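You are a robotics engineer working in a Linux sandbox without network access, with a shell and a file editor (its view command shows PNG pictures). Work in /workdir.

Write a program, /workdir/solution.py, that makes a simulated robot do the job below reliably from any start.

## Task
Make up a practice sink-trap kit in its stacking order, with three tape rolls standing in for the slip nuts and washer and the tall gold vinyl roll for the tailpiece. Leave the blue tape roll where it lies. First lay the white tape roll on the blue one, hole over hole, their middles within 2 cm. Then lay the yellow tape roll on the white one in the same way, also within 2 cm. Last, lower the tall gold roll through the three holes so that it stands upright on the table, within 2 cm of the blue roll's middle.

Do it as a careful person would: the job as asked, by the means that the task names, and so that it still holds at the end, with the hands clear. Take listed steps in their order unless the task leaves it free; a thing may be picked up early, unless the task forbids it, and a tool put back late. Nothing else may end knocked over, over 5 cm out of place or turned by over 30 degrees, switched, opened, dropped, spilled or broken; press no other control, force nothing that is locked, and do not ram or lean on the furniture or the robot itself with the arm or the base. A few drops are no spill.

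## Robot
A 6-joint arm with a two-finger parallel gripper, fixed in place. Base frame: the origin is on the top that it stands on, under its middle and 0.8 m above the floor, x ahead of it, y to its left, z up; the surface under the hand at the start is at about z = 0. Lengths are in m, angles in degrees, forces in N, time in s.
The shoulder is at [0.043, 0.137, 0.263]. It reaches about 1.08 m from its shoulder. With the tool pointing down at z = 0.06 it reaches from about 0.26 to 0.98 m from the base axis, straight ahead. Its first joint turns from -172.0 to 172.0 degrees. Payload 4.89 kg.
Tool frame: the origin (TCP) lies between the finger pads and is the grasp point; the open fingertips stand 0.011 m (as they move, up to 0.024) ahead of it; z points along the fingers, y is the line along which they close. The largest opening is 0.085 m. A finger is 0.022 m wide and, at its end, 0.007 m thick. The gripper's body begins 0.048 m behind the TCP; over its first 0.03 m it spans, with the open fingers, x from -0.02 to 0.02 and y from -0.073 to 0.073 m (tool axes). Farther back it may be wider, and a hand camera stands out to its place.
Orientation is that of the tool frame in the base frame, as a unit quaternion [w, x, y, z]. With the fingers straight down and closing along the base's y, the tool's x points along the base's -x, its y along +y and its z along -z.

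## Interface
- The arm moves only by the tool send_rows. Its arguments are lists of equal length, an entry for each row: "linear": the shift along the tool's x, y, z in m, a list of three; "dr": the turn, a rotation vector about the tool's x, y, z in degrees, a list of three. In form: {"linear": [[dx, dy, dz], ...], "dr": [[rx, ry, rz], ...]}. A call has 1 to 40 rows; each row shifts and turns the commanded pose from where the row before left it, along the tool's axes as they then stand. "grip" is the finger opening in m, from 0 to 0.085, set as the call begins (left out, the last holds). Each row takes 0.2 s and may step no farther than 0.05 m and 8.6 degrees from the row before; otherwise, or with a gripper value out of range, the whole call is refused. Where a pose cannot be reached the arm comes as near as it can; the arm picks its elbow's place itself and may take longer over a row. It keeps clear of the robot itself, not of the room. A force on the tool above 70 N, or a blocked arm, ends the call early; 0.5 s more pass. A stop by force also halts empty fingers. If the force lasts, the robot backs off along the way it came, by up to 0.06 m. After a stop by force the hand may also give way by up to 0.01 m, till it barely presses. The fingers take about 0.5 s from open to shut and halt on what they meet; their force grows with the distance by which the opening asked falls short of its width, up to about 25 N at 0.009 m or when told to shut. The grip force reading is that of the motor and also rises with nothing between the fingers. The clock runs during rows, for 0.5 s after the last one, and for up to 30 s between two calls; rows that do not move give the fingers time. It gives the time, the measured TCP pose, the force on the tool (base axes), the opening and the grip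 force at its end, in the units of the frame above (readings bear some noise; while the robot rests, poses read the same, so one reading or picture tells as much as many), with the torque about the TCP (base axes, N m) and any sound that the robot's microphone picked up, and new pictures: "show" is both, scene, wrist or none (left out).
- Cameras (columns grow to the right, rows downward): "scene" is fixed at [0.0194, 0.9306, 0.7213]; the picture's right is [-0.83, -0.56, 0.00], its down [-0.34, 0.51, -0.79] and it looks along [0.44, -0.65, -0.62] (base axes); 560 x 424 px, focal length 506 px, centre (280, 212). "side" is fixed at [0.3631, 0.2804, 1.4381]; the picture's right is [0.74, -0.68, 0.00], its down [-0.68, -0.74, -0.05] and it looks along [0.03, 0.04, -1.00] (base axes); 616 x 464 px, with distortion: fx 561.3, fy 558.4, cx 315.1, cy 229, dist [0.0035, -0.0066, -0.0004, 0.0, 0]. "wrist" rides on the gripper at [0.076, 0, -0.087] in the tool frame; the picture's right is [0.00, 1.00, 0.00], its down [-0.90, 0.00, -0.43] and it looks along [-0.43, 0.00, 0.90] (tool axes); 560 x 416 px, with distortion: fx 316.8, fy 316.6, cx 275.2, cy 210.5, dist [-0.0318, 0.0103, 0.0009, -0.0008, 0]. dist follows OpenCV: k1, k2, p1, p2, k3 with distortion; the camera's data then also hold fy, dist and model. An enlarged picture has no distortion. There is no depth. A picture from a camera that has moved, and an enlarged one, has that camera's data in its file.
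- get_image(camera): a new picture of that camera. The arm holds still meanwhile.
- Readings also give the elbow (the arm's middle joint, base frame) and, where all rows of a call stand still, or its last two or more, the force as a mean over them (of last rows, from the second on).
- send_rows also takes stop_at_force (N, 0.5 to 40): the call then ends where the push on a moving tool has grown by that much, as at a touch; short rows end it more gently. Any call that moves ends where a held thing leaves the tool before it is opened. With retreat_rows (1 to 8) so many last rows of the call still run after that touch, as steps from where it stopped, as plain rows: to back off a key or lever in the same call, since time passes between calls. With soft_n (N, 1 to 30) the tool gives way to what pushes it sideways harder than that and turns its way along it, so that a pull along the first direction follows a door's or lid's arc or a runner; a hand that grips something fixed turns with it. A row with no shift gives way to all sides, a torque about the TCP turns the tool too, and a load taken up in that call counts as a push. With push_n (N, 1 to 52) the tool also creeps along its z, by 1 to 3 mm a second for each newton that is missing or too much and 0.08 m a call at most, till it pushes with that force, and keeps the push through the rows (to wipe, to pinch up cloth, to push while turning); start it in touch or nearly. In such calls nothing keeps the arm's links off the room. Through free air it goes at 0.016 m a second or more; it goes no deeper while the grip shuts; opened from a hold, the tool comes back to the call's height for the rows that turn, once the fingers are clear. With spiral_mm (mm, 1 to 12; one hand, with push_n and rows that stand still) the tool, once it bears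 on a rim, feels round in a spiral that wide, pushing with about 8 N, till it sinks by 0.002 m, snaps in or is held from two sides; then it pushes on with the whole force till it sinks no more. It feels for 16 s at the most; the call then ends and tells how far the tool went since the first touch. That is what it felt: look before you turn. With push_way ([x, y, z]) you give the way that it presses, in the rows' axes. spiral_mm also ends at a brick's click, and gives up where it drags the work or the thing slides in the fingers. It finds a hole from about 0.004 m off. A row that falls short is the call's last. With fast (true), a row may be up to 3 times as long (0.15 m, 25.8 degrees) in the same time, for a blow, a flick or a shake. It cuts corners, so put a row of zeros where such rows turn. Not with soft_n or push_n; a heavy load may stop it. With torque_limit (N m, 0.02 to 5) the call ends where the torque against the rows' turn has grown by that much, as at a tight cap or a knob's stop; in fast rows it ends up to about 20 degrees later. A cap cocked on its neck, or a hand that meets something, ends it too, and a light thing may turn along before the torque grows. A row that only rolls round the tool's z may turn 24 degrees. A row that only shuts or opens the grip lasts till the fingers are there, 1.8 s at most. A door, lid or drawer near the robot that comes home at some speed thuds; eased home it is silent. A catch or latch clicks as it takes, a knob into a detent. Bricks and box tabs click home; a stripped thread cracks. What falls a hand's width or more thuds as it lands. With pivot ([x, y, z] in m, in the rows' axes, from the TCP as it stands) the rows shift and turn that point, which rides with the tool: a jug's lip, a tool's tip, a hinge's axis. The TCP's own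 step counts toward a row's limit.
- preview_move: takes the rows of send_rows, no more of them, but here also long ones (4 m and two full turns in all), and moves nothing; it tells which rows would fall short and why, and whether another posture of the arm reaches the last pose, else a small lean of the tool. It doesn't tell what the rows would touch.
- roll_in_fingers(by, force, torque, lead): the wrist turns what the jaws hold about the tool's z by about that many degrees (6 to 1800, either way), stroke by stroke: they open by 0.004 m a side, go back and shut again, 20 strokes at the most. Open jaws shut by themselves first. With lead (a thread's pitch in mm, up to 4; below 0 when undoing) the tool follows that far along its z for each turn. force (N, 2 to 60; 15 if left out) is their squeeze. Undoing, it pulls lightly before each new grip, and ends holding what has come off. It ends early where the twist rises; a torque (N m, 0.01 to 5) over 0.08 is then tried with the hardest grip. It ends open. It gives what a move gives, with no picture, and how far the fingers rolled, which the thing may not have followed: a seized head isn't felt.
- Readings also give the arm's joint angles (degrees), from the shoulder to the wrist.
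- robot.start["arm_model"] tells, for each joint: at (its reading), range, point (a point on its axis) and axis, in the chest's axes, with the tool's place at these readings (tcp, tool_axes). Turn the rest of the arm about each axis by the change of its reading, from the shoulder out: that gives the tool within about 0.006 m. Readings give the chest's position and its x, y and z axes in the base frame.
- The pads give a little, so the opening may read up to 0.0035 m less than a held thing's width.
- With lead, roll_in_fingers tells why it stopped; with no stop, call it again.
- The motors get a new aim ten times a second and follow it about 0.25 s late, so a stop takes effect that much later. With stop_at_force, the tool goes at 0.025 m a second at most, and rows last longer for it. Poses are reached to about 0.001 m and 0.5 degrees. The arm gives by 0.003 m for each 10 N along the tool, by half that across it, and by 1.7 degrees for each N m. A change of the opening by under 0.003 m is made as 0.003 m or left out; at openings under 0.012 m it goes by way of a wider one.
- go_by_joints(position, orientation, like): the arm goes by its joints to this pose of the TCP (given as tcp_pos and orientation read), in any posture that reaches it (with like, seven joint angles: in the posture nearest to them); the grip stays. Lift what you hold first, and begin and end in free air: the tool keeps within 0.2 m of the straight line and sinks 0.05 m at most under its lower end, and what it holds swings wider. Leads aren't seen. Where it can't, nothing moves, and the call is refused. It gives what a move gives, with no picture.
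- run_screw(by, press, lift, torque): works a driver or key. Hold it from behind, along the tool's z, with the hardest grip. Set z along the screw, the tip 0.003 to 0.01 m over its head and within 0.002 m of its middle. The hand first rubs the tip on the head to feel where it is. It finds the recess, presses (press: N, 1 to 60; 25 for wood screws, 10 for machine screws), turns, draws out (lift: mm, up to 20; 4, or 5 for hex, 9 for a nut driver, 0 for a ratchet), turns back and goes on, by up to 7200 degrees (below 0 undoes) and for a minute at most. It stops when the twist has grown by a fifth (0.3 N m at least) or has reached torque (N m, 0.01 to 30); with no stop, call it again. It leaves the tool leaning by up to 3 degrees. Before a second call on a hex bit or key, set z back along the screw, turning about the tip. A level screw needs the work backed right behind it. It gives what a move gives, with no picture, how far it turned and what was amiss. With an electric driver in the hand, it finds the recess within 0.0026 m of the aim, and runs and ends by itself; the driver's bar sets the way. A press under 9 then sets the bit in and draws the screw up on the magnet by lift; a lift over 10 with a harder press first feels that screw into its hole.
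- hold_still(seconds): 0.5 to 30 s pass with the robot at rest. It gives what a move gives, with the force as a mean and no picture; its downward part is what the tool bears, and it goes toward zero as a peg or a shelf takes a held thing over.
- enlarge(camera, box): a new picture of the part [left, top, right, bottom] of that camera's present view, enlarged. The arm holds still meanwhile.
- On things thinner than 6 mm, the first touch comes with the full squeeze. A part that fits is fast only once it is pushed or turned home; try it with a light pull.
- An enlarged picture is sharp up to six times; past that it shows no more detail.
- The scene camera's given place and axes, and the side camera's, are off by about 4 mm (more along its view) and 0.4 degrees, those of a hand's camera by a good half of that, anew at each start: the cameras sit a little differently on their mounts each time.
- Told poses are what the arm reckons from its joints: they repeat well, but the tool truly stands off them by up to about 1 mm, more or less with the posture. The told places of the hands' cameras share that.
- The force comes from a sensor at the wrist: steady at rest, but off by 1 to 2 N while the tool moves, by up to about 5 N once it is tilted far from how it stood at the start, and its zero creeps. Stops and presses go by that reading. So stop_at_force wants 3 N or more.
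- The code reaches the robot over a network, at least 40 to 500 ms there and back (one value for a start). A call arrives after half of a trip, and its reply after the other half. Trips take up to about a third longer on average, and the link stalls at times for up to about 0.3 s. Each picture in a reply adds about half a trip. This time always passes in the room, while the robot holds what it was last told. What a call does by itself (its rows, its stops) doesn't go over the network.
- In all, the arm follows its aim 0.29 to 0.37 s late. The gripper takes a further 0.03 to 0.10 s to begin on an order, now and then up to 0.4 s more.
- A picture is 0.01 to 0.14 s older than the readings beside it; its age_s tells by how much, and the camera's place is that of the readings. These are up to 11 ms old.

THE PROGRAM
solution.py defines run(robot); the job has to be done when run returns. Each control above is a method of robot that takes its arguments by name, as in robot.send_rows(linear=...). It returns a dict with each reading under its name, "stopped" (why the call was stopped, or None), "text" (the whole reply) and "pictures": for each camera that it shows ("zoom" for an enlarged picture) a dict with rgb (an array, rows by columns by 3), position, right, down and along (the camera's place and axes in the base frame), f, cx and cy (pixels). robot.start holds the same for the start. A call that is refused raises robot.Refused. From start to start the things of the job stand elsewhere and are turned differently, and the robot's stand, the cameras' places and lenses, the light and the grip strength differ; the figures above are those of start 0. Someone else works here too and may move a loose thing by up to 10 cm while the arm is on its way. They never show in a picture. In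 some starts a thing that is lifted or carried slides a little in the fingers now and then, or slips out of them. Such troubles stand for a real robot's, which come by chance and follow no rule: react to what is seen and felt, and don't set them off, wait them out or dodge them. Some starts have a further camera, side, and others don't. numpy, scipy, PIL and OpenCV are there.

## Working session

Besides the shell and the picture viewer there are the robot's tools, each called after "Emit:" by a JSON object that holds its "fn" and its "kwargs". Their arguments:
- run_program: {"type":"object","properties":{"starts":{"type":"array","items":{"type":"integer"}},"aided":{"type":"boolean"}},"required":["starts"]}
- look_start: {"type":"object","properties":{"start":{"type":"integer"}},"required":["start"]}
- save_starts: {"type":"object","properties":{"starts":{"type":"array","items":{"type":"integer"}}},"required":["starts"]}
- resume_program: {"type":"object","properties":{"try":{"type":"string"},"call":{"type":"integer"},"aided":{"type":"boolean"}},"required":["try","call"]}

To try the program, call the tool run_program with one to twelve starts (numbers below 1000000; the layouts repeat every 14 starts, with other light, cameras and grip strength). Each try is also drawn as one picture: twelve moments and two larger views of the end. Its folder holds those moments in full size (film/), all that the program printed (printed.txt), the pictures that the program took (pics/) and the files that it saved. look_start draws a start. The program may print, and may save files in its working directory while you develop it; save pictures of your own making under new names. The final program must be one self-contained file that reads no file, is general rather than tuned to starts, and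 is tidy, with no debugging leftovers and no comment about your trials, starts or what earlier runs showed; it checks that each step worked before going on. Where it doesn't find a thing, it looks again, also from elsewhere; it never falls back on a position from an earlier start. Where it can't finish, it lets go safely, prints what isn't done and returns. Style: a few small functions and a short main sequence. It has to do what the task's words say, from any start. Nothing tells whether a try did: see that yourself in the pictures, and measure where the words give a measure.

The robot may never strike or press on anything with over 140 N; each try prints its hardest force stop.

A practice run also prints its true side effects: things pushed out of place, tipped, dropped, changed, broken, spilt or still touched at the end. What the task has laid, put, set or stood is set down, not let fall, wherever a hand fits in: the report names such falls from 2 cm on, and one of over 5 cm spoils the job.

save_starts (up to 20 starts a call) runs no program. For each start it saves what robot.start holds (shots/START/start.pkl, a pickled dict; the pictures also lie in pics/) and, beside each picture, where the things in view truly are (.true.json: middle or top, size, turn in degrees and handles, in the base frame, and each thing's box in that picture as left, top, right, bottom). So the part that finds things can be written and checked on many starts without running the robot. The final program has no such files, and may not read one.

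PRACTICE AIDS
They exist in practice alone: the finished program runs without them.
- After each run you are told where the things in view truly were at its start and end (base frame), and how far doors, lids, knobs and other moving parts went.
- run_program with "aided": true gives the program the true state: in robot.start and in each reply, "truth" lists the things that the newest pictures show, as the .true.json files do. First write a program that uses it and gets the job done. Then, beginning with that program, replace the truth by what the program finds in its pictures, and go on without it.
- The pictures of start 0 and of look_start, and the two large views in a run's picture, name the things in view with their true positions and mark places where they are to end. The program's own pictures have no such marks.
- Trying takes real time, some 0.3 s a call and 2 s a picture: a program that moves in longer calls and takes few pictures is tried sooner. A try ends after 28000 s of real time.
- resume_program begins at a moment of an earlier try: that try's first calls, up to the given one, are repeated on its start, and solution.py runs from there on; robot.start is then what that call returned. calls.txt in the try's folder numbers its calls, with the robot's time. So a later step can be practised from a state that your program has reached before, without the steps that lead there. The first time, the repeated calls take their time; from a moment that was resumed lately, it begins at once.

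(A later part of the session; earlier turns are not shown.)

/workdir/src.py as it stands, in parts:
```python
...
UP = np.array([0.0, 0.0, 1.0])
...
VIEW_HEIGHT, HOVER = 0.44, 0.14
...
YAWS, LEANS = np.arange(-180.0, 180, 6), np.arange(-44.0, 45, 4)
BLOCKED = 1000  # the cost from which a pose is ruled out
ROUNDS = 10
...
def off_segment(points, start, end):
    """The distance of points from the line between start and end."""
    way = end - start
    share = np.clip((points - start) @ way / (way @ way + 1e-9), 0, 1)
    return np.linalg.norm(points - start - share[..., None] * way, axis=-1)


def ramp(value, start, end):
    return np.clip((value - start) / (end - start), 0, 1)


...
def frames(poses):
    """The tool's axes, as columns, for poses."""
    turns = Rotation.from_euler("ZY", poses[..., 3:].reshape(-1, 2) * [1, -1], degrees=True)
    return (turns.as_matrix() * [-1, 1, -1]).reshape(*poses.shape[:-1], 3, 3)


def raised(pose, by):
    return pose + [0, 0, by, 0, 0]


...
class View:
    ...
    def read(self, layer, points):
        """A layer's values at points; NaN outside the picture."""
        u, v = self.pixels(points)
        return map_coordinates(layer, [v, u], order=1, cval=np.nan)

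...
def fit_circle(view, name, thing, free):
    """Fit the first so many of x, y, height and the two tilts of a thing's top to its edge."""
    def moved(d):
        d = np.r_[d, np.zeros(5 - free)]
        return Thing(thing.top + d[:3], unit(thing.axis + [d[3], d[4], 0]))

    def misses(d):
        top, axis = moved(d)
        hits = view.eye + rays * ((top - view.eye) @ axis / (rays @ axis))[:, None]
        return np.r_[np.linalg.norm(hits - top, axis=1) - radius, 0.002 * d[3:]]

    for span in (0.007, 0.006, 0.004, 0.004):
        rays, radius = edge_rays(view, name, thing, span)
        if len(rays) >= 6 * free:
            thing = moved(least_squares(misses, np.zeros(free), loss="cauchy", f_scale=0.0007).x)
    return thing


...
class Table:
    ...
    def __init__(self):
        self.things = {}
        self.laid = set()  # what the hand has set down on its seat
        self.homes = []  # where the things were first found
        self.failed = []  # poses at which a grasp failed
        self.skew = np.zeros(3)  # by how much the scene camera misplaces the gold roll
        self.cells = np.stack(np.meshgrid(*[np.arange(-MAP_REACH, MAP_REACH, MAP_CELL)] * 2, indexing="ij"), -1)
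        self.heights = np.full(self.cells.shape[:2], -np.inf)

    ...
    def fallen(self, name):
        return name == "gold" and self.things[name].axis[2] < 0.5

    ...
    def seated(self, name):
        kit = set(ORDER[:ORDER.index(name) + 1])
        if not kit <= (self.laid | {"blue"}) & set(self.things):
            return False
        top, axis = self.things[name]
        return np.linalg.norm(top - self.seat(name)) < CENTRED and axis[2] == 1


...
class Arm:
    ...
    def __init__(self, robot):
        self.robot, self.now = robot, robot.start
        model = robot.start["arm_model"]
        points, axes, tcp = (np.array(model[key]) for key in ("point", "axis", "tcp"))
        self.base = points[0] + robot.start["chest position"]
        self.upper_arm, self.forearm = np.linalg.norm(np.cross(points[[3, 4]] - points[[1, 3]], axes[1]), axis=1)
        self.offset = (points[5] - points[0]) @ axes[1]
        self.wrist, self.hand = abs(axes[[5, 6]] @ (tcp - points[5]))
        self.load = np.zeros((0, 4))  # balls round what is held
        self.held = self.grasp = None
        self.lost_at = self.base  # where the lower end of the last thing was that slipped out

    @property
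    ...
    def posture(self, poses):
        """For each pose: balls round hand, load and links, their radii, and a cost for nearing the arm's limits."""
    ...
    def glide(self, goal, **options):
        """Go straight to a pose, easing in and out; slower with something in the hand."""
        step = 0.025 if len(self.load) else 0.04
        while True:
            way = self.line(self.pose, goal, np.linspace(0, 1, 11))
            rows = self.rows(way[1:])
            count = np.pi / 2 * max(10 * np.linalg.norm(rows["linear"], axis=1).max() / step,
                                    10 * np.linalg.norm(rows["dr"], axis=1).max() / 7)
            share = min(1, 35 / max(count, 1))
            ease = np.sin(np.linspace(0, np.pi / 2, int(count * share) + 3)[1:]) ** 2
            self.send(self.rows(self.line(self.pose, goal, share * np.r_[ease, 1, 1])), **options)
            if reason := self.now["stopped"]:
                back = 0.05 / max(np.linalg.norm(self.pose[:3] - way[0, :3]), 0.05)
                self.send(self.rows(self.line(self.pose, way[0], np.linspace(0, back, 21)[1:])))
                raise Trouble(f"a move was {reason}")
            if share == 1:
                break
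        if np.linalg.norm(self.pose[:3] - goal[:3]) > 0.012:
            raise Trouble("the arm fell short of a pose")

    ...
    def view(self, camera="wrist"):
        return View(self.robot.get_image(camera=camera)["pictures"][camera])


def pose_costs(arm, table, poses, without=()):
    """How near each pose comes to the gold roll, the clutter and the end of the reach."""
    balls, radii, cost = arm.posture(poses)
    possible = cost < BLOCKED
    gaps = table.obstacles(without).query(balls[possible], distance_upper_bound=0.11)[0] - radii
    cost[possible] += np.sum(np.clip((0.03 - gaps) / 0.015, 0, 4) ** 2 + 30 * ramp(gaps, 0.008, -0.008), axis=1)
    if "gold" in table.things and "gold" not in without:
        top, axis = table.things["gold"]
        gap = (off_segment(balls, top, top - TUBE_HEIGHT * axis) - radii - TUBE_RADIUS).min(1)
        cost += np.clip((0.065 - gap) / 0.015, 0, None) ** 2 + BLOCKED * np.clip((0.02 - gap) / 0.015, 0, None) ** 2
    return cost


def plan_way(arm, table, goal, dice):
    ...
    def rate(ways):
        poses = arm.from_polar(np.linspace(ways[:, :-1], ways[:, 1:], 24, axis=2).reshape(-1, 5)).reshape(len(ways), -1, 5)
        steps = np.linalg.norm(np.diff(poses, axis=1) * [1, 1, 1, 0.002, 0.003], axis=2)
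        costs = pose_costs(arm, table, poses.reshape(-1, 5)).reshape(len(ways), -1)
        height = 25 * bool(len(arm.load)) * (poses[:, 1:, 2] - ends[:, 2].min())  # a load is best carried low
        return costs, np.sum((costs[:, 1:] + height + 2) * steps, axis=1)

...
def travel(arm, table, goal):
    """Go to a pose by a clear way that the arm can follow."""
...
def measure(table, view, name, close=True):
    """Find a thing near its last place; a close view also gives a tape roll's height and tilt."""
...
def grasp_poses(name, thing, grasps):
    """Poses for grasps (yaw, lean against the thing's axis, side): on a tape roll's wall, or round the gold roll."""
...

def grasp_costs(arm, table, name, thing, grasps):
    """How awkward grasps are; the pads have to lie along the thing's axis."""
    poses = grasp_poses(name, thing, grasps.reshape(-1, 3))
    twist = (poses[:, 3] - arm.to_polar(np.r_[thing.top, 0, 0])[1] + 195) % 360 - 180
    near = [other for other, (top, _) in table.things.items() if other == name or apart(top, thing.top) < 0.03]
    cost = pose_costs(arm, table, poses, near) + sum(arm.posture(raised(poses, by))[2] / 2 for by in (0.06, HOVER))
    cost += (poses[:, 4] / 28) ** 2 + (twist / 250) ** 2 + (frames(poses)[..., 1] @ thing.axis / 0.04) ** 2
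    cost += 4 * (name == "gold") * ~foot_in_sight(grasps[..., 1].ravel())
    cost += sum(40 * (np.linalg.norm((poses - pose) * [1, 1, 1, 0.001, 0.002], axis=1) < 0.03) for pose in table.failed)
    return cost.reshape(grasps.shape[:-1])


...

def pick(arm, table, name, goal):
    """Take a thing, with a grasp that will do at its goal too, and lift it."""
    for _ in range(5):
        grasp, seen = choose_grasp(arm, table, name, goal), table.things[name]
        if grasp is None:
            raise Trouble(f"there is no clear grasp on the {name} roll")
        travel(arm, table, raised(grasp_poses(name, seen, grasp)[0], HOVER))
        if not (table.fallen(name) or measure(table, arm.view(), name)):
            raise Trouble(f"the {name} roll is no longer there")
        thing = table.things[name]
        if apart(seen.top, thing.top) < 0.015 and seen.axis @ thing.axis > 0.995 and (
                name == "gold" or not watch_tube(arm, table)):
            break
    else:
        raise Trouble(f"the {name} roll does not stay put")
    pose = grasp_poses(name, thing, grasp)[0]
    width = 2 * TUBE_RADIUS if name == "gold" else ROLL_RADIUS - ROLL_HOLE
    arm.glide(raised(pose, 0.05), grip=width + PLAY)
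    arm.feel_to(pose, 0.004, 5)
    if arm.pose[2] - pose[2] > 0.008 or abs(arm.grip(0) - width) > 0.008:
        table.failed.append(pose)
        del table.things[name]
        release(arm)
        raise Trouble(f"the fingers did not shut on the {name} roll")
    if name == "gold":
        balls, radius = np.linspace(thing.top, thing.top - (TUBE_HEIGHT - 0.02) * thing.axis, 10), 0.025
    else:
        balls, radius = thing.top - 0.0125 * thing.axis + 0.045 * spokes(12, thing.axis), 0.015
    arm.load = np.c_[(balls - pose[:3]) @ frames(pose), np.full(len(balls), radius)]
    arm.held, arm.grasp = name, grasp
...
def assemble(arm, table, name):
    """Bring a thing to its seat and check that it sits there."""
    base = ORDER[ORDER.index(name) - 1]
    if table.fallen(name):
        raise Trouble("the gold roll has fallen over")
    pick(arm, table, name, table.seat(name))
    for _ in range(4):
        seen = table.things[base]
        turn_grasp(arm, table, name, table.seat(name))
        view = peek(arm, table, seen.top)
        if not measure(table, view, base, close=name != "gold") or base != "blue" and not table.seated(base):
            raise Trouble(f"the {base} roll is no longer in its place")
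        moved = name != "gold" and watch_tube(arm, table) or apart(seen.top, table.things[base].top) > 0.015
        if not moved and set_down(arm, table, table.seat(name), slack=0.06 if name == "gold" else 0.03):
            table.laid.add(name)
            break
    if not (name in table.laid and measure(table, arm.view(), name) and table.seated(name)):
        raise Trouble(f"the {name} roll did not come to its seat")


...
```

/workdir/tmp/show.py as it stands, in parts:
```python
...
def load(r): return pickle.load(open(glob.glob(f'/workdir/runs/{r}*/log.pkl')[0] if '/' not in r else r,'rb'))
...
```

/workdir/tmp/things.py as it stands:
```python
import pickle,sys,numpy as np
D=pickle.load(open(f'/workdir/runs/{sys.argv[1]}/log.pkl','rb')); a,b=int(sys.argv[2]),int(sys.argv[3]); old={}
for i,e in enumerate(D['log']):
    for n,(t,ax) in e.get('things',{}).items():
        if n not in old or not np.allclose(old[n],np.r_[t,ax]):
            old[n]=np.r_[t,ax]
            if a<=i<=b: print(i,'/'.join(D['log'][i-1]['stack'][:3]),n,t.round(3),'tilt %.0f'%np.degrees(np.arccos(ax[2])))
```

```bash
cd /workdir && ls runs 2>/dev/null | tail -20; ls; cat tmp/pic.py; cat tmp/show.py; cat tmp/t13.py; python3 tmp/show.py 013_start37 62 74
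```

```text
010_start17
010_start18
011_start20
011_start21
011_start22
011_start23
011_start24
011_start25
011_start26
011_start27
012_start28
012_start30
012_start33
012_start35
012_start36
013_start30
013_start37
013_start38
013_start39
013_start40
__pycache__
dev_hook.py
mk.sh
pics
runs
shots
solution.py
src.py
start0
tmp
import pickle,sys,numpy as np,cv2
sys.path[:0]=['/workdir','/workdir/tmp']
D=pickle.load(open(f'/workdir/runs/{sys.argv[1]}/log.pkl','rb')); ims=[]
for i in map(int,sys.argv[2:]):
    for c,p in D['log'][i]['pics'].items():
        im=np.zeros((464,616,3),'u1'); h,w=p['rgb'].shape[:2]; im[:h,:w]=p['rgb'][:464,:616,::-1]; cv2.putText(im,str(i),(5,20),0,.7,(0,255,255),2); ims.append(im)
while len(ims)%2: ims.append(0*ims[0])
cv2.imwrite('/workdir/tmp/a.png',np.vstack([np.hstack(ims[k:k+2]) for k in range(0,len(ims),2)]))
import pickle,sys,glob,numpy as np
sys.path[:0]=['/workdir']
from scipy.spatial.transform import Rotation
def load(r): return pickle.load(open(glob.glob(f'/workdir/runs/{r}*/log.pkl')[0] if '/' not in r else r,'rb'))
def pose(o):
    x,y,z=Rotation.from_quat(np.roll(o['orientation'],-1)).as_matrix().T
    return '%.3f %.3f %.3f y%4.0f l%3.0f'%(*o['tcp_pos'],*np.degrees([np.arctan2(-y[0],y[1]),np.arctan2(-x[2],-z[2])]))
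def truth(o):
    return [(t['name'][0],*t['centre'],t['tilt']) for t in o.get('truth',[]) if t['name'] in('masking tape','vinyl roll')]
if __name__=='__main__':
    D=pickle.load(open(f'/workdir/runs/{sys.argv[1]}/log.pkl','rb')); a=int(sys.argv[2]) if len(sys.argv)>2 else 0; b=int(sys.argv[3]) if len(sys.argv)>3 else 999
    seen=[]
    for i,e in enumerate(D['log']):
        o=e['out']; new=[t for t in truth(o) if not any(t[0]==s[0] and np.linalg.norm(np.subtract(t[1:4],s[1:4]))<.002 and abs(t[4]-s[4])<2 for s in seen)]; seen+=new
        if not a<=i<=b: continue
        st='/'.join(s for s in e['stack'] if s not in('send','<listcomp>'))
        if e['call']=='send_rows': print(i,'%.0fs'%o['time_s'],st,pose(o),'g%.4f'%o['finger_gap'],'F',o['force'],o['stopped'] or '',o.get('sound',''),*new)
        elif new or 'would fall' in o['text']: print(i,st,e['call'],o['text'][:100] if 'would fall' in o['text'] else '',*new)
import pickle,sys,glob,numpy as np
sys.path[:0]=['/workdir','/workdir/tmp']
from src import *
R=[]
for f in sorted(glob.glob('/workdir/runs/01*/log.pkl')):
    D=pickle.load(open(f,'rb'))['log']
    for i,e in enumerate(D[:-1]):
        if e['call']!='get_image' or 'wrist' not in e['pics'] or 'look_down' in e['stack'] or 'hang' in e['stack']: continue
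        for n,(t,ax) in D[i+1]['things'].items():
            if n=='gold' or n not in e['things'] or np.allclose(e['things'][n][0],t): continue
            tr=[x for x in e['out'].get('truth',[]) if x['name']=='masking tape' and 'centre' in x]
            if not tr: continue
            tr=min(tr,key=lambda x:np.linalg.norm(np.array(x['centre'])+[0,0,.0125]-t)); c=np.array(tr['centre'])
            v=View(e['pics']['wrist'])
            if v.eye[2]>.45: continue
            T=Table(); T.things={k:Thing(*x) for k,x in e['things'].items()}
            ok=measure(T,v,n); th=T.things[n]; tt=min(tr['tilt'],180-tr['tilt'])
            row=(np.degrees(np.arccos(th.axis[2]))-tt,1000*np.linalg.norm(th.top-.0125*th.axis-c)); R.append(row)
            if not ok or abs(row[0])>3 or row[1]>6 or tt>3: print(f.split('/')[-2],i,e['stack'][-2],n,ok,np.round(row,1),'true tilt',tt)
print(len(R)); print(np.percentile(R,[0,10,50,90,100],axis=0).round(1))
62 86s assemble/set_down/release/grip 0.431 0.187 0.193 y  24 l -0 g0.0851 F [-0.5, 0.5, -0.4]  
65 90s assemble/pick/travel/glide 0.478 0.298 0.205 y  15 l  0 g0.0851 F [-0.4, 0.0, -0.2]  
66 93s assemble/pick/travel/glide 0.587 0.462 0.186 y  11 l -0 g0.0851 F [-0.4, 0.4, -0.1]  
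67 95s assemble/pick/travel/glide 0.691 0.600 0.166 y  30 l -0 g0.0851 F [-0.8, -0.1, -0.2]  
70 99s assemble/pick/travel/glide 0.645 0.480 0.394 y  30 l  0 g0.0851 F [-0.8, 0.7, -0.6]  
72 101s free_hand/grip 0.645 0.480 0.394 y  30 l  0 g0.0851 F [-0.8, 0.8, -0.4]  
74 106s survey/locate/look_down/travel/glide 0.565 0.154 0.439 y  20 l  2 g0.0851 F [-0.3, 1.0, -0.3]  
```

```bash
cd /workdir && python3 tmp/pic.py 013_start37 63 68 71 75; python3 tmp/things.py 013_start37 60 72; python3 - <<'E'
import pickle
D=pickle.load(open('/workdir/runs/013_start37/log.pkl','rb'))['log']
for i in (63,68): print(i,[ (t['name'],t.get('centre'),t.get('tilt')) for t in D[i]['out'].get('truth',[])])
E
```

```text
60 assemble/set_down/feel_to white [0.411 0.23  0.05 ] tilt 0
64 assemble/view white [0.413 0.227 0.05 ] tilt 0
69 assemble/pick/view yellow [0.621 0.522 0.252] tilt 0
63 [('masking tape', [0.412, 0.228, 0.038], 0), ('masking tape', [0.41, 0.232, 0.013], 0), ('masking tape', [0.665, 0.642, 0.013], 0), ('vinyl roll', [0.607, 0.206, 0.153], 0), ('tumbler cradle', [0.371, 0.025, 0.021], 0), ('blank tumbler', [0.474, -0.085, 0.103], 0), ('weeding pen', [0.668, 0.089, 0.007], 90), ('weeding pen button', [0.693, 0.151, 0.006], None), ('vinyl squeegee', [0.24, -0.029, 0.006], 0), ('long vinyl strip', [0.709, 0.28, 0.012], None), ('vinyl wad', [0.337, -0.102, 0.01], 0), ('snowflake tumbler', [0.743, 0.266, 0.037], 90), ('vinyl overhang', [0.702, 0.36, 0.036], None), ('scrap dish', [0.329, -0.11, 0.015], 0), ('vinyl wad', [0.319, -0.12, 0.011], 0), ('paint brush', [0.223, -0.124, 0.005], 0)]
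68 [('masking tape', [0.412, 0.228, 0.038], 0), ('masking tape', [0.41, 0.232, 0.013], 0), ('masking tape', [0.665, 0.642, 0.013], 0), ('vinyl roll', [0.607, 0.206, 0.153], 0), ('resin ball', [0.87, 0.585, 0.023], 0), ('vinyl overhang', [0.702, 0.36, 0.036], None), ('eye bolt', [0.908, 0.554, 0.008], 0), ('resin ball', [0.95, 0.497, 0.026], 0), ('tool tray', [0.964, 0.527, 0.005], 0), ('snowflake tumbler', [0.743, 0.266, 0.037], 90), ('epoxy cup', [0.979, 0.718, 0.031], 0), ('key ring bag', [0.996, 0.469, 0.011], None), ('steel mug', [1.025, 0.379, 0.045], 0)]
```

View /workdir/tmp/a.png

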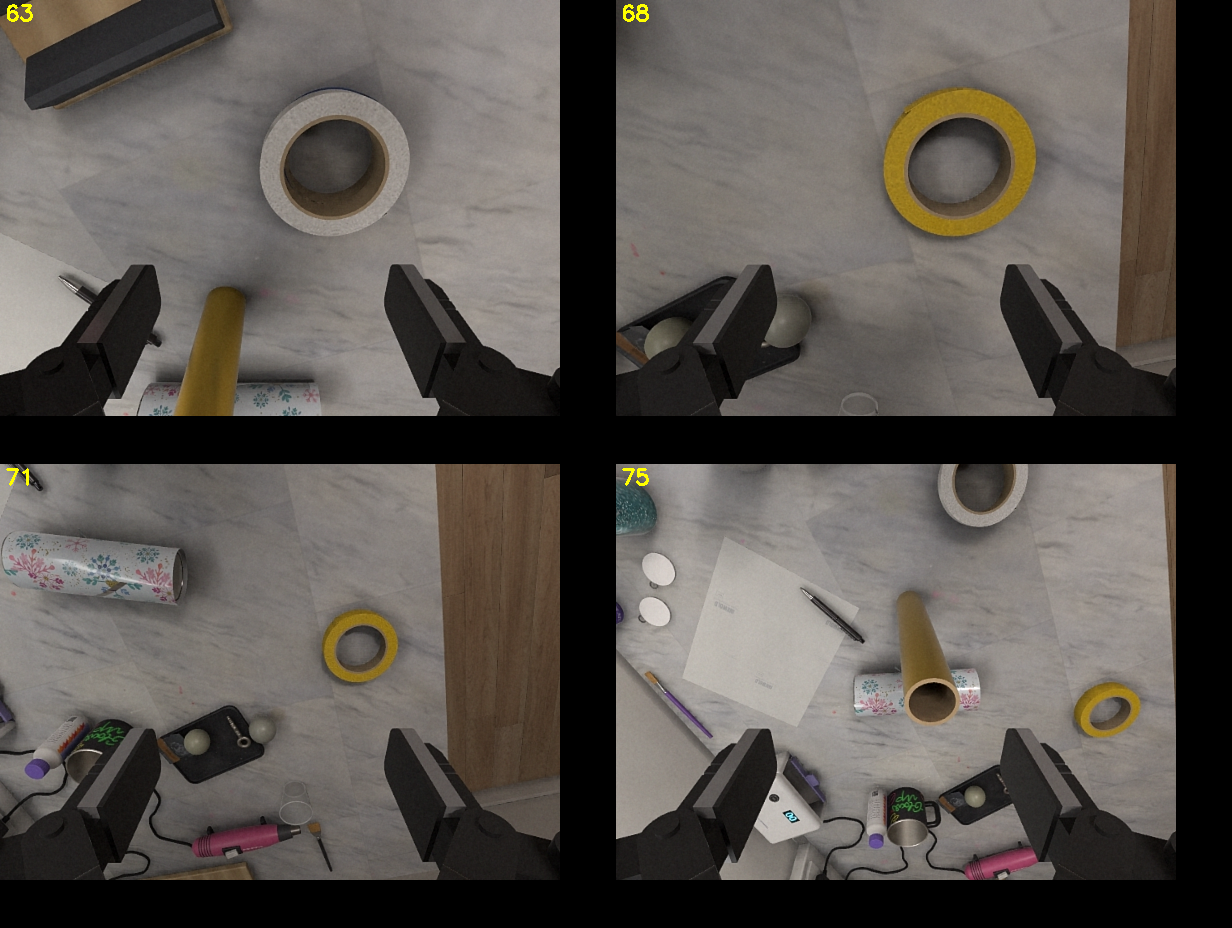

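```bash
cd /workdir && python3 tmp/show.py 013_start38 76 92; python3 tmp/things.py 013_start38 60 100; python3 - <<'E'
import pickle
D=pickle.load(open('/workdir/runs/013_start38/log.pkl','rb'))['log']
print([(i,e['stack'][-2],list(e['pics'])) for i,e in enumerate(D) if e['call']=='get_image'])
E
```

```text
77 148s assemble/peek/travel/glide 0.340 0.327 0.186 y -36 l 44 g0.0213 F [-1.5, -0.5, -0.3]   ('m', 0.37, 0.359, 0.172, 0)
81 153s assemble/set_down/travel/glide 0.349 0.226 0.147 y -36 l 44 g0.0213 F [-1.1, -0.8, -0.1]   ('m', 0.38, 0.258, 0.133, 0)
82 159s assemble/set_down/feel_to 0.349 0.226 0.082 y -36 l 44 g0.0213 F [-0.8, -1.0, -0.1]   ('m', 0.379, 0.258, 0.068, 0)
83 162s assemble/set_down/feel_to 0.349 0.227 0.077 y -36 l 44 g0.0213 F [-2.0, -0.5, 1.0] stopped in row 8: the force on the tool changed by as much as was asked; the commanded pose now lies on the row's line, as far along as the tool got  ('m', 0.379, 0.259, 0.063, 0)
84 164s assemble/set_down/release/grip 0.348 0.227 0.077 y -36 l 44 g0.0471 F [-2.0, -0.5, 0.9]  
85 166s assemble/set_down/release/rise/glide 0.348 0.227 0.216 y -36 l 44 g0.0471 F [-1.7, -0.6, 0.5]  
86 168s assemble/set_down/release/grip 0.348 0.227 0.217 y -36 l 44 g0.0852 F [-1.3, -0.7, 0.5]  
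88 171s free_hand/release/grip 0.348 0.227 0.217 y -36 l 44 g0.0852 F [-1.3, -1.0, 0.6]  
89 174s free_hand/release/rise/glide 0.347 0.227 0.357 y -36 l 44 g0.0852 F [-1.0, -0.9, -0.1]  
90 176s free_hand/release/grip 0.347 0.227 0.357 y -36 l 44 g0.0852 F [-0.8, -1.3, -0.2]  
91 178s free_hand/grip 0.347 0.227 0.357 y -36 l 44 g0.0852 F [-0.8, -1.3, -0.1]  
62 assemble/set_down/feel_to white [0.385 0.26  0.05 ] tilt 0
66 assemble/view white [0.381 0.259 0.05 ] tilt 0
71 assemble/pick/view yellow [0.754 0.679 0.025] tilt 0
79 assemble/peek/view white [0.383 0.259 0.05 ] tilt 0
84 assemble/set_down/feel_to yellow [0.384 0.26  0.075] tilt 0
88 assemble/view yellow [0.428 0.248 0.04 ] tilt 14
99 survey/locate/look_down gold [0.526 0.314 0.305] tilt 0
[(2, '<genexpr>', ['scene']), (5, 'look_down', ['wrist']), (7, 'look_down', ['wrist']), (8, '<genexpr>', ['scene']), (11, 'look_down', ['wrist']), (13, 'look_down', ['wrist']), (14, '<genexpr>', ['scene']), (17, 'look_down', ['wrist']), (19, 'look_down', ['wrist']), (20, '<genexpr>', ['scene']), (23, 'look_down', ['wrist']), (25, 'look_down', ['wrist']), (28, 'look_down', ['wrist']), (30, 'look_down', ['wrist']), (33, 'look_down', ['wrist']), (35, 'look_down', ['wrist']), (38, 'look_down', ['wrist']), (40, 'look_down', ['wrist']), (41, 'watch_tube', ['scene']), (46, 'pick', ['wrist']), (47, 'watch_tube', ['scene']), (54, 'peek', ['wrist']), (55, 'watch_tube', ['scene']), (65, 'assemble', ['wrist']), (70, 'pick', ['wrist']), (71, 'watch_tube', ['scene']), (78, 'peek', ['wrist']), (79, 'watch_tube', ['scene']), (87, 'assemble', ['wrist']), (96, 'look_down', ['wrist']), (98, 'look_down', ['wrist']), (101, 'look_down', ['wrist']), (103, 'look_down', ['wrist']), (104, 'watch_tube', ['scene']), (107, 'pick', ['wrist']), (110, 'pick',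 ['wrist']), (111, 'watch_tube', ['scene']), (118, 'peek', ['wrist']), (119, 'watch_tube', ['scene']), (127, 'assemble', ['wrist']), (132, 'pick', ['wrist']), (139, 'peek', ['wrist']), (142, 'hang', ['wrist']), (145, '<genexpr>', ['scene']), (148, 'look_down', ['wrist']), (150, 'look_down', ['wrist']), (153, 'look_down', ['wrist']), (155, 'look_down', ['wrist']), (156, 'watch_tube', ['scene']), (159, 'pick', ['wrist']), (166, 'peek', ['wrist']), (169, 'hang', ['wrist']), (175, 'assemble', ['wrist'])]
```

```bash
cd /workdir && python3 tmp/pic.py 013_start38 70 78 87 127
```

```text
(no output)
```

View /workdir/tmp/a.png

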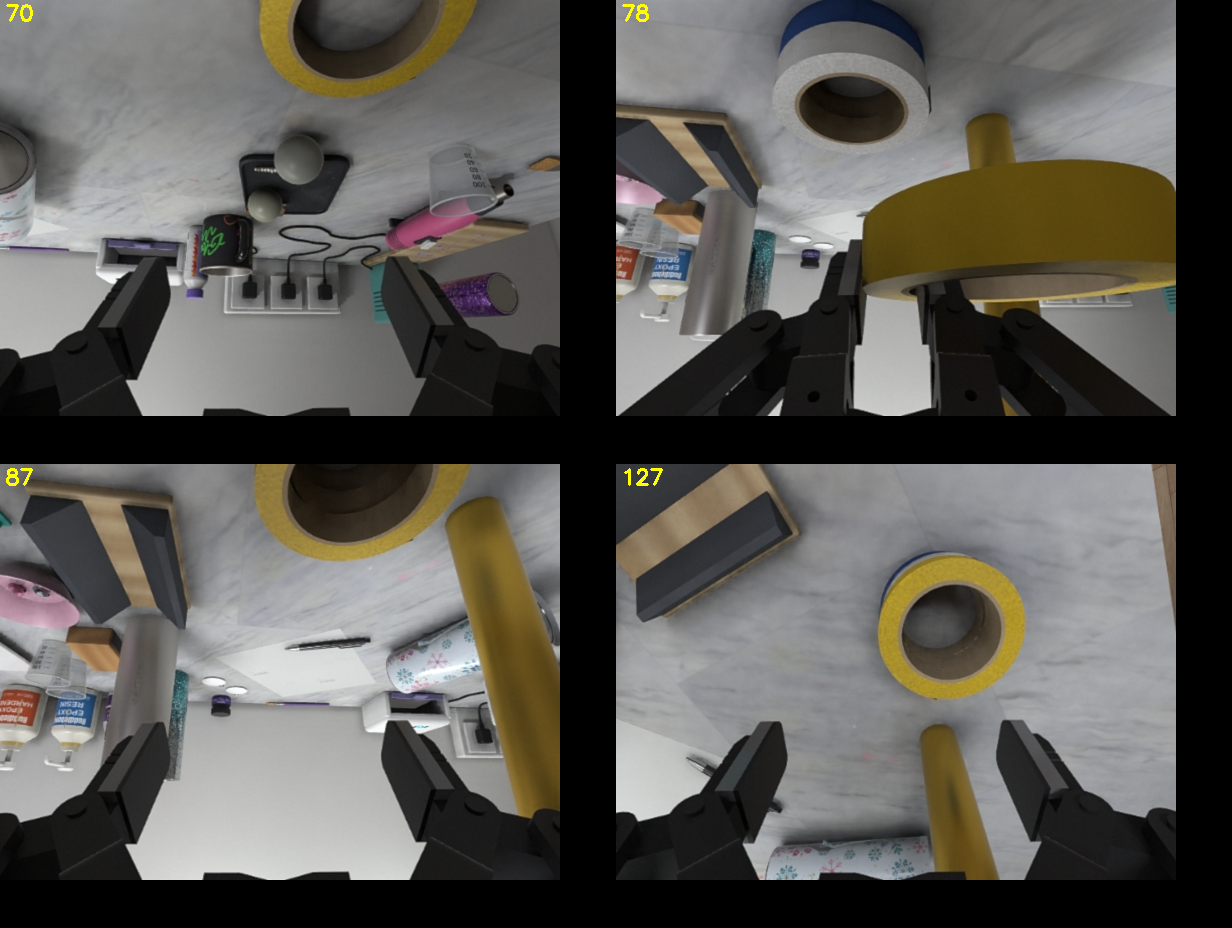

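```bash
cd /workdir && python3 tmp/show.py 013_start30 0 999 | grep -n -i -E "stopped|put_aside|slip" | cut -c1-260 | head -40; cat runs/013_start30/printed.txt | head -20; python3 tmp/things.py 013_start30 0 45
```

```text
30:62 90s assemble/set_down/feel_to 0.469 0.311 0.052 y  24 l  0 g0.0184 F [-0.4, 0.7, 0.9] stopped in row 9: the force on the tool changed by as much as was asked; the commanded pose now lies on the row's line, as far along as the tool got  ('m', 0.488, 0.268
42:82 131s assemble/set_down/feel_to 0.475 0.224 0.078 y -12 l 12 g0.0191 F [-0.3, 0.0, -0.3] stopped in row 9: the force on the tool changed by as much as was asked; the commanded pose now lies on the row's line, as far along as the tool got  ('m', 0.488, 0.2
66:122 206s clear_way/put_aside/set_down/travel/glide 0.620 0.019 0.417 y -12 l-56 g0.0416 F [-0.7, 1.8, -0.9]   ('v', 0.613, 0.022, 0.293, 1)
67:123 214s clear_way/put_aside/set_down/feel_to 0.620 0.019 0.282 y -12 l-56 g0.0416 F [-1.0, 2.1, 0.0]   ('v', 0.612, 0.021, 0.158, 0)
68:124 217s clear_way/put_aside/set_down/feel_to 0.620 0.019 0.277 y -12 l-56 g0.0416 F [-0.9, 2.0, 1.4] stopped in row 8: the force on the tool changed by as much as was asked; the commanded pose now lies on the row's line, as far along as the tool got  ('v',
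69:125 218s clear_way/put_aside/set_down/release/grip 0.620 0.019 0.277 y -12 l-56 g0.0681 F [-0.8, 2.1, 0.8]  
70:126 221s clear_way/put_aside/set_down/release/rise/glide 0.620 0.019 0.417 y -12 l-56 g0.0681 F [-1.0, 1.7, -0.1]  
71:127 222s clear_way/put_aside/set_down/release/grip 0.620 0.019 0.417 y -12 l-56 g0.0851 F [-0.7, 1.8, 0.0]  
72:129 225s clear_way/survey/locate/look_down/travel/glide 0.610 0.016 0.399 y -10 l-49 g0.0851 F [-0.6, 1.7, 1.4] stopped in row 6: the arm was blocked (forearm on something outside); the commanded pose is now the measured one 
75:133 234s survey/locate/look_down/travel/glide 0.606 0.015 0.397 y  -9 l-47 g0.0851 F [-0.3, 1.4, 1.0] stopped in row 6: the arm was blocked (forearm on something outside); the commanded pose is now the measured one 
78:137 243s survey/locate/look_down/travel/glide 0.611 0.015 0.400 y -10 l-49 g0.0851 F [-0.5, 1.6, 1.1] stopped in row 6: the arm was blocked (forearm on something outside); the commanded pose is now the measured one 
81:141 252s survey/locate/look_down/travel/glide 0.609 0.014 0.399 y  -9 l-49 g0.0851 F [-0.7, 1.4, 1.1] stopped in row 6: the arm was blocked; the commanded pose is now the measured one 
84:145 261s survey/locate/look_down/travel/glide 0.609 0.015 0.398 y  -9 l-48 g0.0851 F [-0.5, 1.7, 1.4] stopped in row 6: the arm was blocked (forearm on something outside); the commanded pose is now the measured one 
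87:149 269s survey/locate/look_down/travel/glide 0.610 0.015 0.401 y -10 l-50 g0.0851 F [-0.8, 1.6, 1.3] stopped in row 6: the arm was blocked (forearm on something outside); the commanded pose is now the measured one 
90:153 278s survey/locate/look_down/travel/glide 0.610 0.015 0.399 y  -9 l-48 g0.0851 F [-0.6, 1.6, 1.6] stopped in row 6: the arm was blocked (forearm on something outside); the commanded pose is now the measured one 
93:157 287s survey/locate/look_down/travel/glide 0.610 0.014 0.400 y  -9 l-49 g0.0851 F [-0.4, 1.3, 1.4] stopped in row 6: the arm was blocked (forearm on something outside); the commanded pose is now the measured one 
96:161 295s survey/locate/look_down/travel/glide 0.613 0.013 0.411 y  -9 l-49 g0.0851 F [-0.8, 1.7, 1.1] stopped in row 6: the arm was blocked; the commanded pose is now the measured one 
Trouble: the gold roll slipped out of the fingers
Trouble: a move was stopped in row 6: the arm was blocked (forearm on something outside); the commanded pose is now the measured one
Trouble: a move was stopped in row 6: the arm was blocked (forearm on something outside); the commanded pose is now the measured one
Trouble: a move was stopped in row 6: the arm was blocked (forearm on something outside); the commanded pose is now the measured one
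Trouble: a move was stopped in row 6: the arm was blocked; the commanded pose is now the measured one
Trouble: a move was stopped in row 6: the arm was blocked (forearm on something outside); the commanded pose is now the measured one
Trouble: a move was stopped in row 6: the arm was blocked (forearm on something outside); the commanded pose is now the measured one
Trouble: a move was stopped in row 6: the arm was blocked (forearm on something outside); the commanded pose is now the measured one
Trouble: a move was stopped in row 6: the arm was blocked (forearm on something outside); the commanded pose is now the measured one
Trouble: a move was stopped in row 6: the arm was blocked; the commanded pose is now the measured one
Not done: the gold roll is not in place
6 survey/search/<genexpr> gold [0.578 0.114 0.305] tilt 0
11 survey/search/locate gold [0.571 0.124 0.305] tilt 0
12 survey/search/<genexpr> yellow [0.764 0.679 0.025] tilt 0
17 survey/search/locate yellow [0.754 0.681 0.025] tilt 0
18 survey/search/<genexpr> white [0.422 0.502 0.025] tilt 0
23 survey/search/locate white [0.414 0.498 0.025] tilt 0
24 survey/search/<genexpr> blue [0.496 0.266 0.025] tilt 0
29 survey/search/locate blue [0.487 0.268 0.025] tilt 0
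```

View /workdir/start0/pics/000_scene.png

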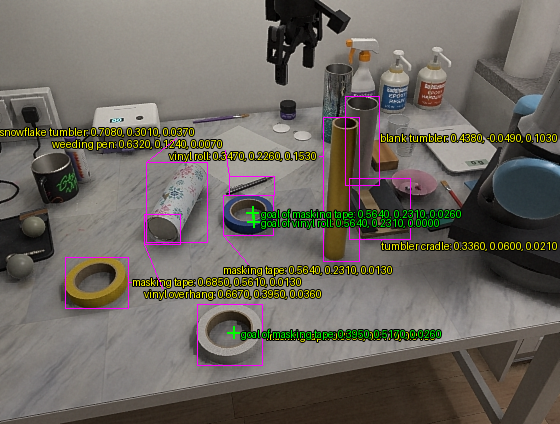

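View /workdir/start0/pics/000_side.png

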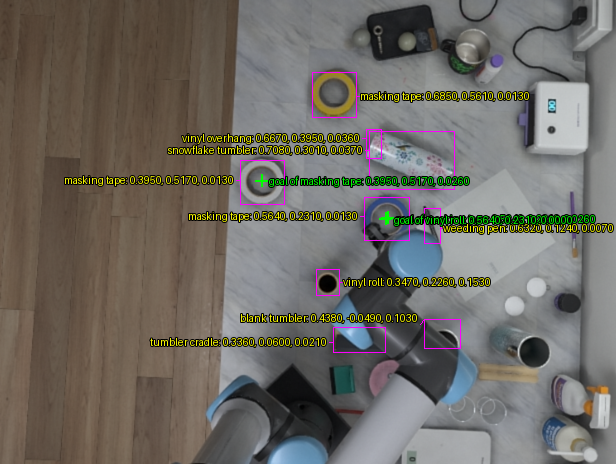

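```bash
cd /workdir && cat tmp/data.py; cat tmp/sim.py; ls shots | tr '\n' ' '
```

```text
import pickle,glob,json,numpy as np
def layout(s):
    T={}
    for f in glob.glob(f'/workdir/shots/{s%14}/pics/*.true.json'):
        for t in json.load(open(f))['things']:
            if 'centre' in t: T[(t['name'],tuple(t['centre']))]=t
    r=sorted([k[1] for k in T if k[0]=='masking tape'],key=lambda c:np.hypot(c[0]-.06,c[1]))
    d=dict(zip(('blue','white','yellow'),map(np.array,r))); d['gold']=np.array([k[1] for k in T if k[0]=='vinyl roll'][0]); return d
def start(s): return pickle.load(open(f'/workdir/shots/{s}/start.pkl','rb'))
def log(s): return pickle.load(open(glob.glob(f'/workdir/runs/00[34]_start{s}/log.pkl')[0],'rb'))
# kinematic dry run of the planning, with true places instead of pictures
import os; os.environ['OMP_NUM_THREADS']=os.environ['OPENBLAS_NUM_THREADS']='1'
import pickle,sys,glob,time,numpy as np,traceback
sys.path[:0]=['/workdir','/workdir/tmp']
import src,data
from src import *
def setup(s):
    D=pickle.load(open(glob.glob(f'/workdir/runs/00[67]_start{s}/log.pkl')[0],'rb')); return D['log'][0]['out'],D['heights'].astype('f8')
def trial(a):
    s,seed,mode=a; start,H=setup(s); lay=data.layout(s); rng=np.random.default_rng(seed*100+s)
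    class Rb:
        pass
        def preview_move(self,**k): return {'text':''}
    rb=Rb(); rb.start=start
    class A(Arm):
        hi=top=0; P=None; n=0; dist=0; gap=1; clut=1
        @property
        def pose(self): return self.P.copy()
        def rows(self,p): return {}
        def glide(self,goal,**k):
            way=self.line(self.P,goal,np.linspace(0,1,30)); b,r,ok=self.posture(way); ok=ok<1000
            if not ok.all(): notes.append('imp:'+traceback.extract_stack()[-2].name)
            if 'gold' in T.things and traceback.extract_stack()[-2].name=='travel':
                t,ax=T.things['gold']; self.gap=min(self.gap,(off_segment(b,t,t-.305*ax)-r-.0225).min())
            self.clut=min(self.clut,(T.obstacles(ROLLS).query(b)[0]-r).min())
            if len(self.load): self.dist+=np.linalg.norm(np.diff(way[:,:3],axis=0),axis=1).sum()
            if len(self.load) and self.held!='gold': self.hi+=(np.linalg.norm(np.diff(way[:,:3],axis=0),axis=1)*(way[1:,2]>.27)).sum(); self.top=max(self.top,way[:,2].max())
            self.P=way[-1]; self.n+=1
        def feel_to(self,goal,step,f): self.P=goal.copy(); return True
        def grip(self,o): return .044 if cur[0]=='gold' else .02
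        def view(self,c=''): return None
    notes=[]; cur=['']
    arm=A(rb); arm.now=dict(finger_gap=.02); T=Table(); T.heights=H.copy()
    for n in ORDER: T.things[n]=Thing(np.r_[lay[n][:2],.305 if n=='gold' else .025],UP)
    for n in ORDER: T.heights[T.distance(n,T.cells)<.035]=0
    T.homes=[t.top for t in T.things.values()]; arm.lost_at=lay["blue"]
    if seed:
        for _ in range(999):
            n=ORDER[rng.integers(4)] if mode=='move' else 'gold'; old=T.things[n]; a=rng.uniform(0,6.283); u=np.array([np.cos(a),np.sin(a),0])
            if mode=='move': T.things[n]=Thing(old.top+u*rng.uniform(.04,.1),UP)
            else:
                f=lay['gold']+(lay['blue']-lay['gold'])*rng.uniform(0,1)+np.r_[rng.normal(size=2)*.08,0]; f[2]=.0225; T.things[n]=Thing(f+.305*u,u)
                for k,m in enumerate(ROLLS): T.things[m]=Thing(np.r_[lay['blue'][:2],.025*(k+1)],UP); T.laid.add(m)
            h=T.heights[T.distance(n,T.cells)<.01]
            if h.max()<.024 and np.isfinite(h).mean()>.9 and apart(T.things[n].top,arm.base)<1.06 and all(T.distance(n,T.things[m].top)>(.03 if m=='gold' else .064) for m in ORDER if m!=n): break
            T.things[n]=old
    arm.P=arm.from_polar([.47,arm.to_polar(np.r_[lay['blue'],0,0])[1],.44,0,0])
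    src.measure=lambda *a,**k:True; src.watch_tube=lambda *a,**k:False; src.hang=lambda a:0; src.survey=lambda *a:notes.append('aside')
    op=src.pick
    def pk(arm,t,name,goal): cur[0]=name; op(arm,t,name,goal); notes.append('%s%d'%(name[0],arm.grasp[1]))
    src.pick=pk; t0=time.time()
    try:
        for name in ORDER[1:]:
            if not T.seated(name): src.clear_way(arm,T,name); src.assemble(arm,T,name)
    except Trouble as e:
        tb=e.__traceback__
        while tb.tb_next: tb=tb.tb_next
        g=tb.tb_frame.f_locals.get('goal')
        if g is not None and len(g)==5: notes.append(str((arm.to_polar(arm.pose).round(2),arm.to_polar(g).round(2),pose_costs(arm,T,np.array([arm.pose,g])).round(1))))
        notes.append('FAIL %s %s'%(e,[f.name for f in traceback.extract_tb(e.__traceback__)][1:]))
    src.pick=op
    return '%d/%d %s glides %d carry %.2f gap %.0f clut %.0f %.0fs hi %.2f top %.2f'%(s,seed,' '.join(notes),arm.n,arm.dist,arm.gap*1000,arm.clut*1000,time.time()-t0,arm.hi,arm.top)
if __name__=='__main__':
    from multiprocessing import Pool
    seeds=eval(sys.argv[1]); mode=sys.argv[2]
    with Pool(os.cpu_count()) as p:
        for r in p.imap(trial,[(s,k,mode) for k in seeds for s in range(14)]): print(r,flush=True)
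0 1 10 11 12 13 14 15 16 17 18 19 2 3 4 5 6 7 8 9 
```

```bash
cd /workdir && cp src.py tmp/src_v4.py && python3 - <<'E'
s=open('src.py').read()
def rep(a,b,n=1):
    global s
    assert s.count(a)==n,(a,s.count(a)); s=s.replace(a,b)
# bounded circle fit
rep('''            thing = moved(least_squares(misses, np.zeros(free), loss="cauchy", f_scale=0.0007).x)
''','''            limit = np.array([0.02, 0.02, 0.02, 0.3, 0.3])[:free]
            thing = moved(least_squares(misses, 0 * limit, bounds=(-limit, limit), x_scale=limit, loss="cauchy",
                                        f_scale=0.0007).x)
''')
# failed poses shared by moves and grasps
rep('''        self.failed = []  # poses at which a grasp failed
''','')
rep('''        self.held = self.grasp = None
''','''        self.held = self.grasp = None
        self.failed = []  # poses at which a move or a grasp failed
''')
rep('''            if reason := self.now["stopped"]:
''','''            if reason := self.now["stopped"]:
                self.failed.append(self.pose)
''')
rep('''    cost += sum(40 * (np.linalg.norm((poses - pose) * [1, 1, 1, 0.001, 0.002], axis=1) < 0.03) for pose in table.failed)
    return cost.reshape''','''    wrists = (poses[:, :3] - 0.3 * frames(poses)[..., 2])[:, :2]  # best kept between the base and the work
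    cost += 50 * ramp(np.min([off_segment(wrists, arm.base[:2], home[:2]) for home in table.homes], 0), 0.15, 0.35)
    return cost.reshape''')
rep('''        cost += np.clip((0.065 - gap) / 0.015, 0, None) ** 2 + BLOCKED * np.clip((0.02 - gap) / 0.015, 0, None) ** 2
    return cost
''','''        cost += np.clip((0.065 - gap) / 0.015, 0, None) ** 2 + BLOCKED * np.clip((0.02 - gap) / 0.015, 0, None) ** 2
    return cost + sum(40 * (np.linalg.norm((poses - pose) * POSE_SCALE, axis=1) < 0.035) for pose in arm.failed)
''')
rep('''        table.failed.append(pose)
''','''        arm.failed.append(pose)
''')
rep('''steps = np.linalg.norm(np.diff(poses, axis=1) * [1, 1, 1, 0.002, 0.003], axis=2)''','''steps = np.linalg.norm(np.diff(poses, axis=1) * POSE_SCALE, axis=2)''')
rep('''BLOCKED = 1000''','''POSE_SCALE = np.array([1, 1, 1, 0.002, 0.003])  # weighs degrees against metres
BLOCKED = 1000''')
# viewing pose
rep('''def grasp_costs(''','''def lookout(poses):
    """Poses above grasps, drawn back at a strong lean so that the hand camera has the thing in view."""
    back = HOVER * np.tan(np.radians(np.clip(poses[..., 4:], -44, 44) - np.clip(poses[..., 4:], -16, 16)))
    return raised(poses, HOVER) + back * np.insert(np.cross(frames(poses)[..., 1], UP), [3, 3], 0, axis=-1)


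def grasp_costs(''')
rep('''    cost = pose_costs(arm, table, poses, near) + sum(arm.posture(raised(poses, by))[2] / 2 for by in (0.06, HOVER))
''','''    cost = pose_costs(arm, table, poses, near) + pose_costs(arm, table, lookout(poses), near) / 3
    cost += sum(arm.posture(raised(poses, by))[2] / 3 for by in (0.06, HOVER))
''')
rep('''def pick(arm''','''def inspect(arm, table, name, grasp):
    """Measure a thing from above a grasp on it; tell whether it is there or near."""
    travel(arm, table, lookout(grasp_poses(name, table.things[name], grasp)[0]))
    return table.fallen(name) or measure(table, arm.view(), name)


def pick(arm''')
rep('''        travel(arm, table, raised(grasp_poses(name, seen, grasp)[0], HOVER))
        if not (table.fallen(name) or measure(table, arm.view(), name)):
''','''        if not inspect(arm, table, name, grasp):
''')
rep('''measure(table, arm.view(), name) and table.seated(name)):''','''inspect(arm, table, name, arm.grasp) and table.seated(name)):''')
open('src.py','w').write(s)
E
python3 - <<'E'
import sys; sys.path[:0]=['/workdir']
from src import *
for p in ([0.5,0,0.02,0,44],[0.5,0,0.02,90,-44],[0.5,0,0.02,0,10]):
    p=np.array(p,float); print(lookout(p).round(3), frames(p)[:,2].round(2))
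print(lookout(np.array([[0.5,0,0.02,0,44],[0.5,0,0.02,90,-44]])))
E
```

```text
[ 0.574  0.     0.16   0.    44.   ] [ 0.69  0.   -0.72]
[ 5.0e-01 -7.4e-02  1.6e-01  9.0e+01 -4.4e+01] [-0.   -0.69 -0.72]
[ 0.5   0.    0.16  0.   10.  ] [ 0.17  0.   -0.98]
[[ 5.74439320e-01  0.00000000e+00  1.60000000e-01  0.00000000e+00
   4.40000000e+01]
 [ 5.00000000e-01 -7.44393204e-02  1.60000000e-01  9.00000000e+01
  -4.40000000e+01]]
```

```bash
cd /workdir && python3 - <<'E'
s=open('src.py').read()
a=s.index('    back = HOVER * np.tan'); b=s.index('\n\ndef grasp_costs')
s=s[:a]+'''    above = raised(poses, HOVER)
    above[..., :2] -= 0.11 * ramp(abs(poses[..., 4:]), 12, 40) * frames(poses)[..., :2, 2]
    return above
'''+s[b:]
s=s.replace("for home in table.homes], 0), 0.15, 0.35)","for home in table.homes], 0), 0.22, 0.34)")
open('src.py','w').write(s)
E
nproc; (time python3 tmp/t13.py) 2>&1 | tail -32; python3 tmp/sim.py "range(0,2)" move
```

```text
2
010_start14 155 pick yellow True [-2. 10.] true tilt 34
010_start14 158 pick yellow True [-14.8   1.2] true tilt 34
010_start14 161 pick yellow True [-13.4   6.7] true tilt 34
010_start14 192 pick yellow True [-0.6  3.8] true tilt 14
010_start14 195 pick yellow True [-0.4  3.1] true tilt 14
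010_start15 93 pick white True [-0.7  3.6] true tilt 15
010_start15 96 pick white True [-0.7  3. ] true tilt 15
010_start15 149 pick yellow True [10.9 12.4] true tilt 0
010_start17 90 pick white True [-0.1  3.5] true tilt 16
010_start17 93 pick white True [-0.   3.5] true tilt 16
010_start17 151 pick yellow True [0.4 1.4] true tilt 37
010_start17 154 pick yellow True [0.4 1.5] true tilt 37
010_start18 88 pick white True [0.  2.4] true tilt 18
010_start18 91 pick white True [0.  4.3] true tilt 18
012_start33 98 pick yellow True [-5.  11.5] true tilt 5
012_start33 108 peek white True [0. 9.] true tilt 0
012_start33 117 assemble yellow True [0. 9.] true tilt 0
013_start38 87 assemble yellow True [14.  44.7] true tilt 0
170
[[-14.8   0.5]
 [  0.    0.9]
 [  0.    2.1]
 [  0.    3.9]
 [ 14.   44.7]]

real	0m20.757s
user	0m19.020s
sys	0m1.215s
0/0 w-24 y-24 g-4 glides 23 carry 1.48 gap 59 clut 28 5s hi 0.00 top 0.17
1/0 w-24 y36 g0 glides 23 carry 1.47 gap 57 clut 33 3s hi 0.00 top 0.19
2/0 w0 y16 g0 glides 23 carry 1.58 gap 60 clut 49 4s hi 0.00 top 0.23
3/0 w8 y0 g-4 glides 27 carry 1.55 gap 61 clut 31 5s hi 0.00 top 0.20
4/0 w0 y0 g0 glides 31 carry 2.09 gap 58 clut 37 9s hi 0.00 top 0.27
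5/0 w0 y-40 g0 glides 27 carry 1.51 gap 51 clut 30 6s hi 0.00 top 0.17
6/0 w0 y0 g0 glides 27 carry 1.58 gap 53 clut 82 6s hi 0.00 top 0.20
7/0 w28 y36 g0 glides 33 carry 2.17 gap 32 clut 8 10s hi 0.68 top 0.38
8/0 w-16 y-24 g0 glides 25 carry 1.57 gap 40 clut 62 4s hi 0.00 top 0.20
9/0 w0 y0 g-8 glides 27 carry 1.42 gap 65 clut 19 6s hi 0.00 top 0.20
10/0 w-24 y44 g0 glides 27 carry 1.49 gap 48 clut 81 5s hi 0.00 top 0.19
11/0 w16 y16 g0 glides 31 carry 1.60 gap 50 clut 35 5s hi 0.00 top 0.23
12/0 w12 y-4 g12 glides 29 carry 1.85 gap 65 clut 22 7s hi 0.38 top 0.36
13/0 w-20 y-16 g-4 glides 31 carry 1.65 gap 65 clut 14 8s hi 0.00 top 0.19
0/1 w-4 y4 g4 glides 21 carry 1.66 gap 48 clut 22 4s hi 0.00 top 0.22
1/1 w-24 y36 g0 glides 23 carry 1.52 gap 57 clut 33 3s hi 0.00 top 0.19
2/1 w0 y16 g0 glides 23 carry 1.61 gap 60 clut 49 4s hi 0.00 top 0.23
3/1 w8 y0 g-4 glides 27 carry 1.60 gap 57 clut 31 5s hi 0.00 top 0.20
4/1 w0 y0 g0 glides 31 carry 2.00 gap 51 clut 37 7s hi 0.27 top 0.29
5/1 w0 y40 g0 glides 27 carry 1.62 gap 51 clut 18 4s hi 0.00 top 0.22
6/1 w0 y0 g0 glides 27 carry 1.59 gap 53 clut 47 5s hi 0.00 top 0.20
7/1 w28 y44 g0 glides 35 carry 2.40 gap 32 clut 4 10s hi 1.03 top 0.38
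8/1 w-16 y-24 g0 glides 25 carry 1.68 gap 53 clut 62 4s hi 0.00 top 0.17
9/1 w0 y0 g-8 glides 29 carry 1.51 gap 68 clut 25 7s hi 0.00 top 0.20
10/1 w-24 y24 g0 glides 31 carry 1.49 gap 60 clut 95 7s hi 0.00 top 0.20
11/1 w16 y16 g0 glides 31 carry 1.63 gap 50 clut 35 5s hi 0.00 top 0.23
12/1 w-8 y-4 g12 glides 29 carry 1.96 gap 65 clut 13 6s hi 0.50 top 0.36
13/1 w-20 y-16 g-12 glides 29 carry 2.06 gap 44 clut 7 7s hi 0.68 top 0.38
```

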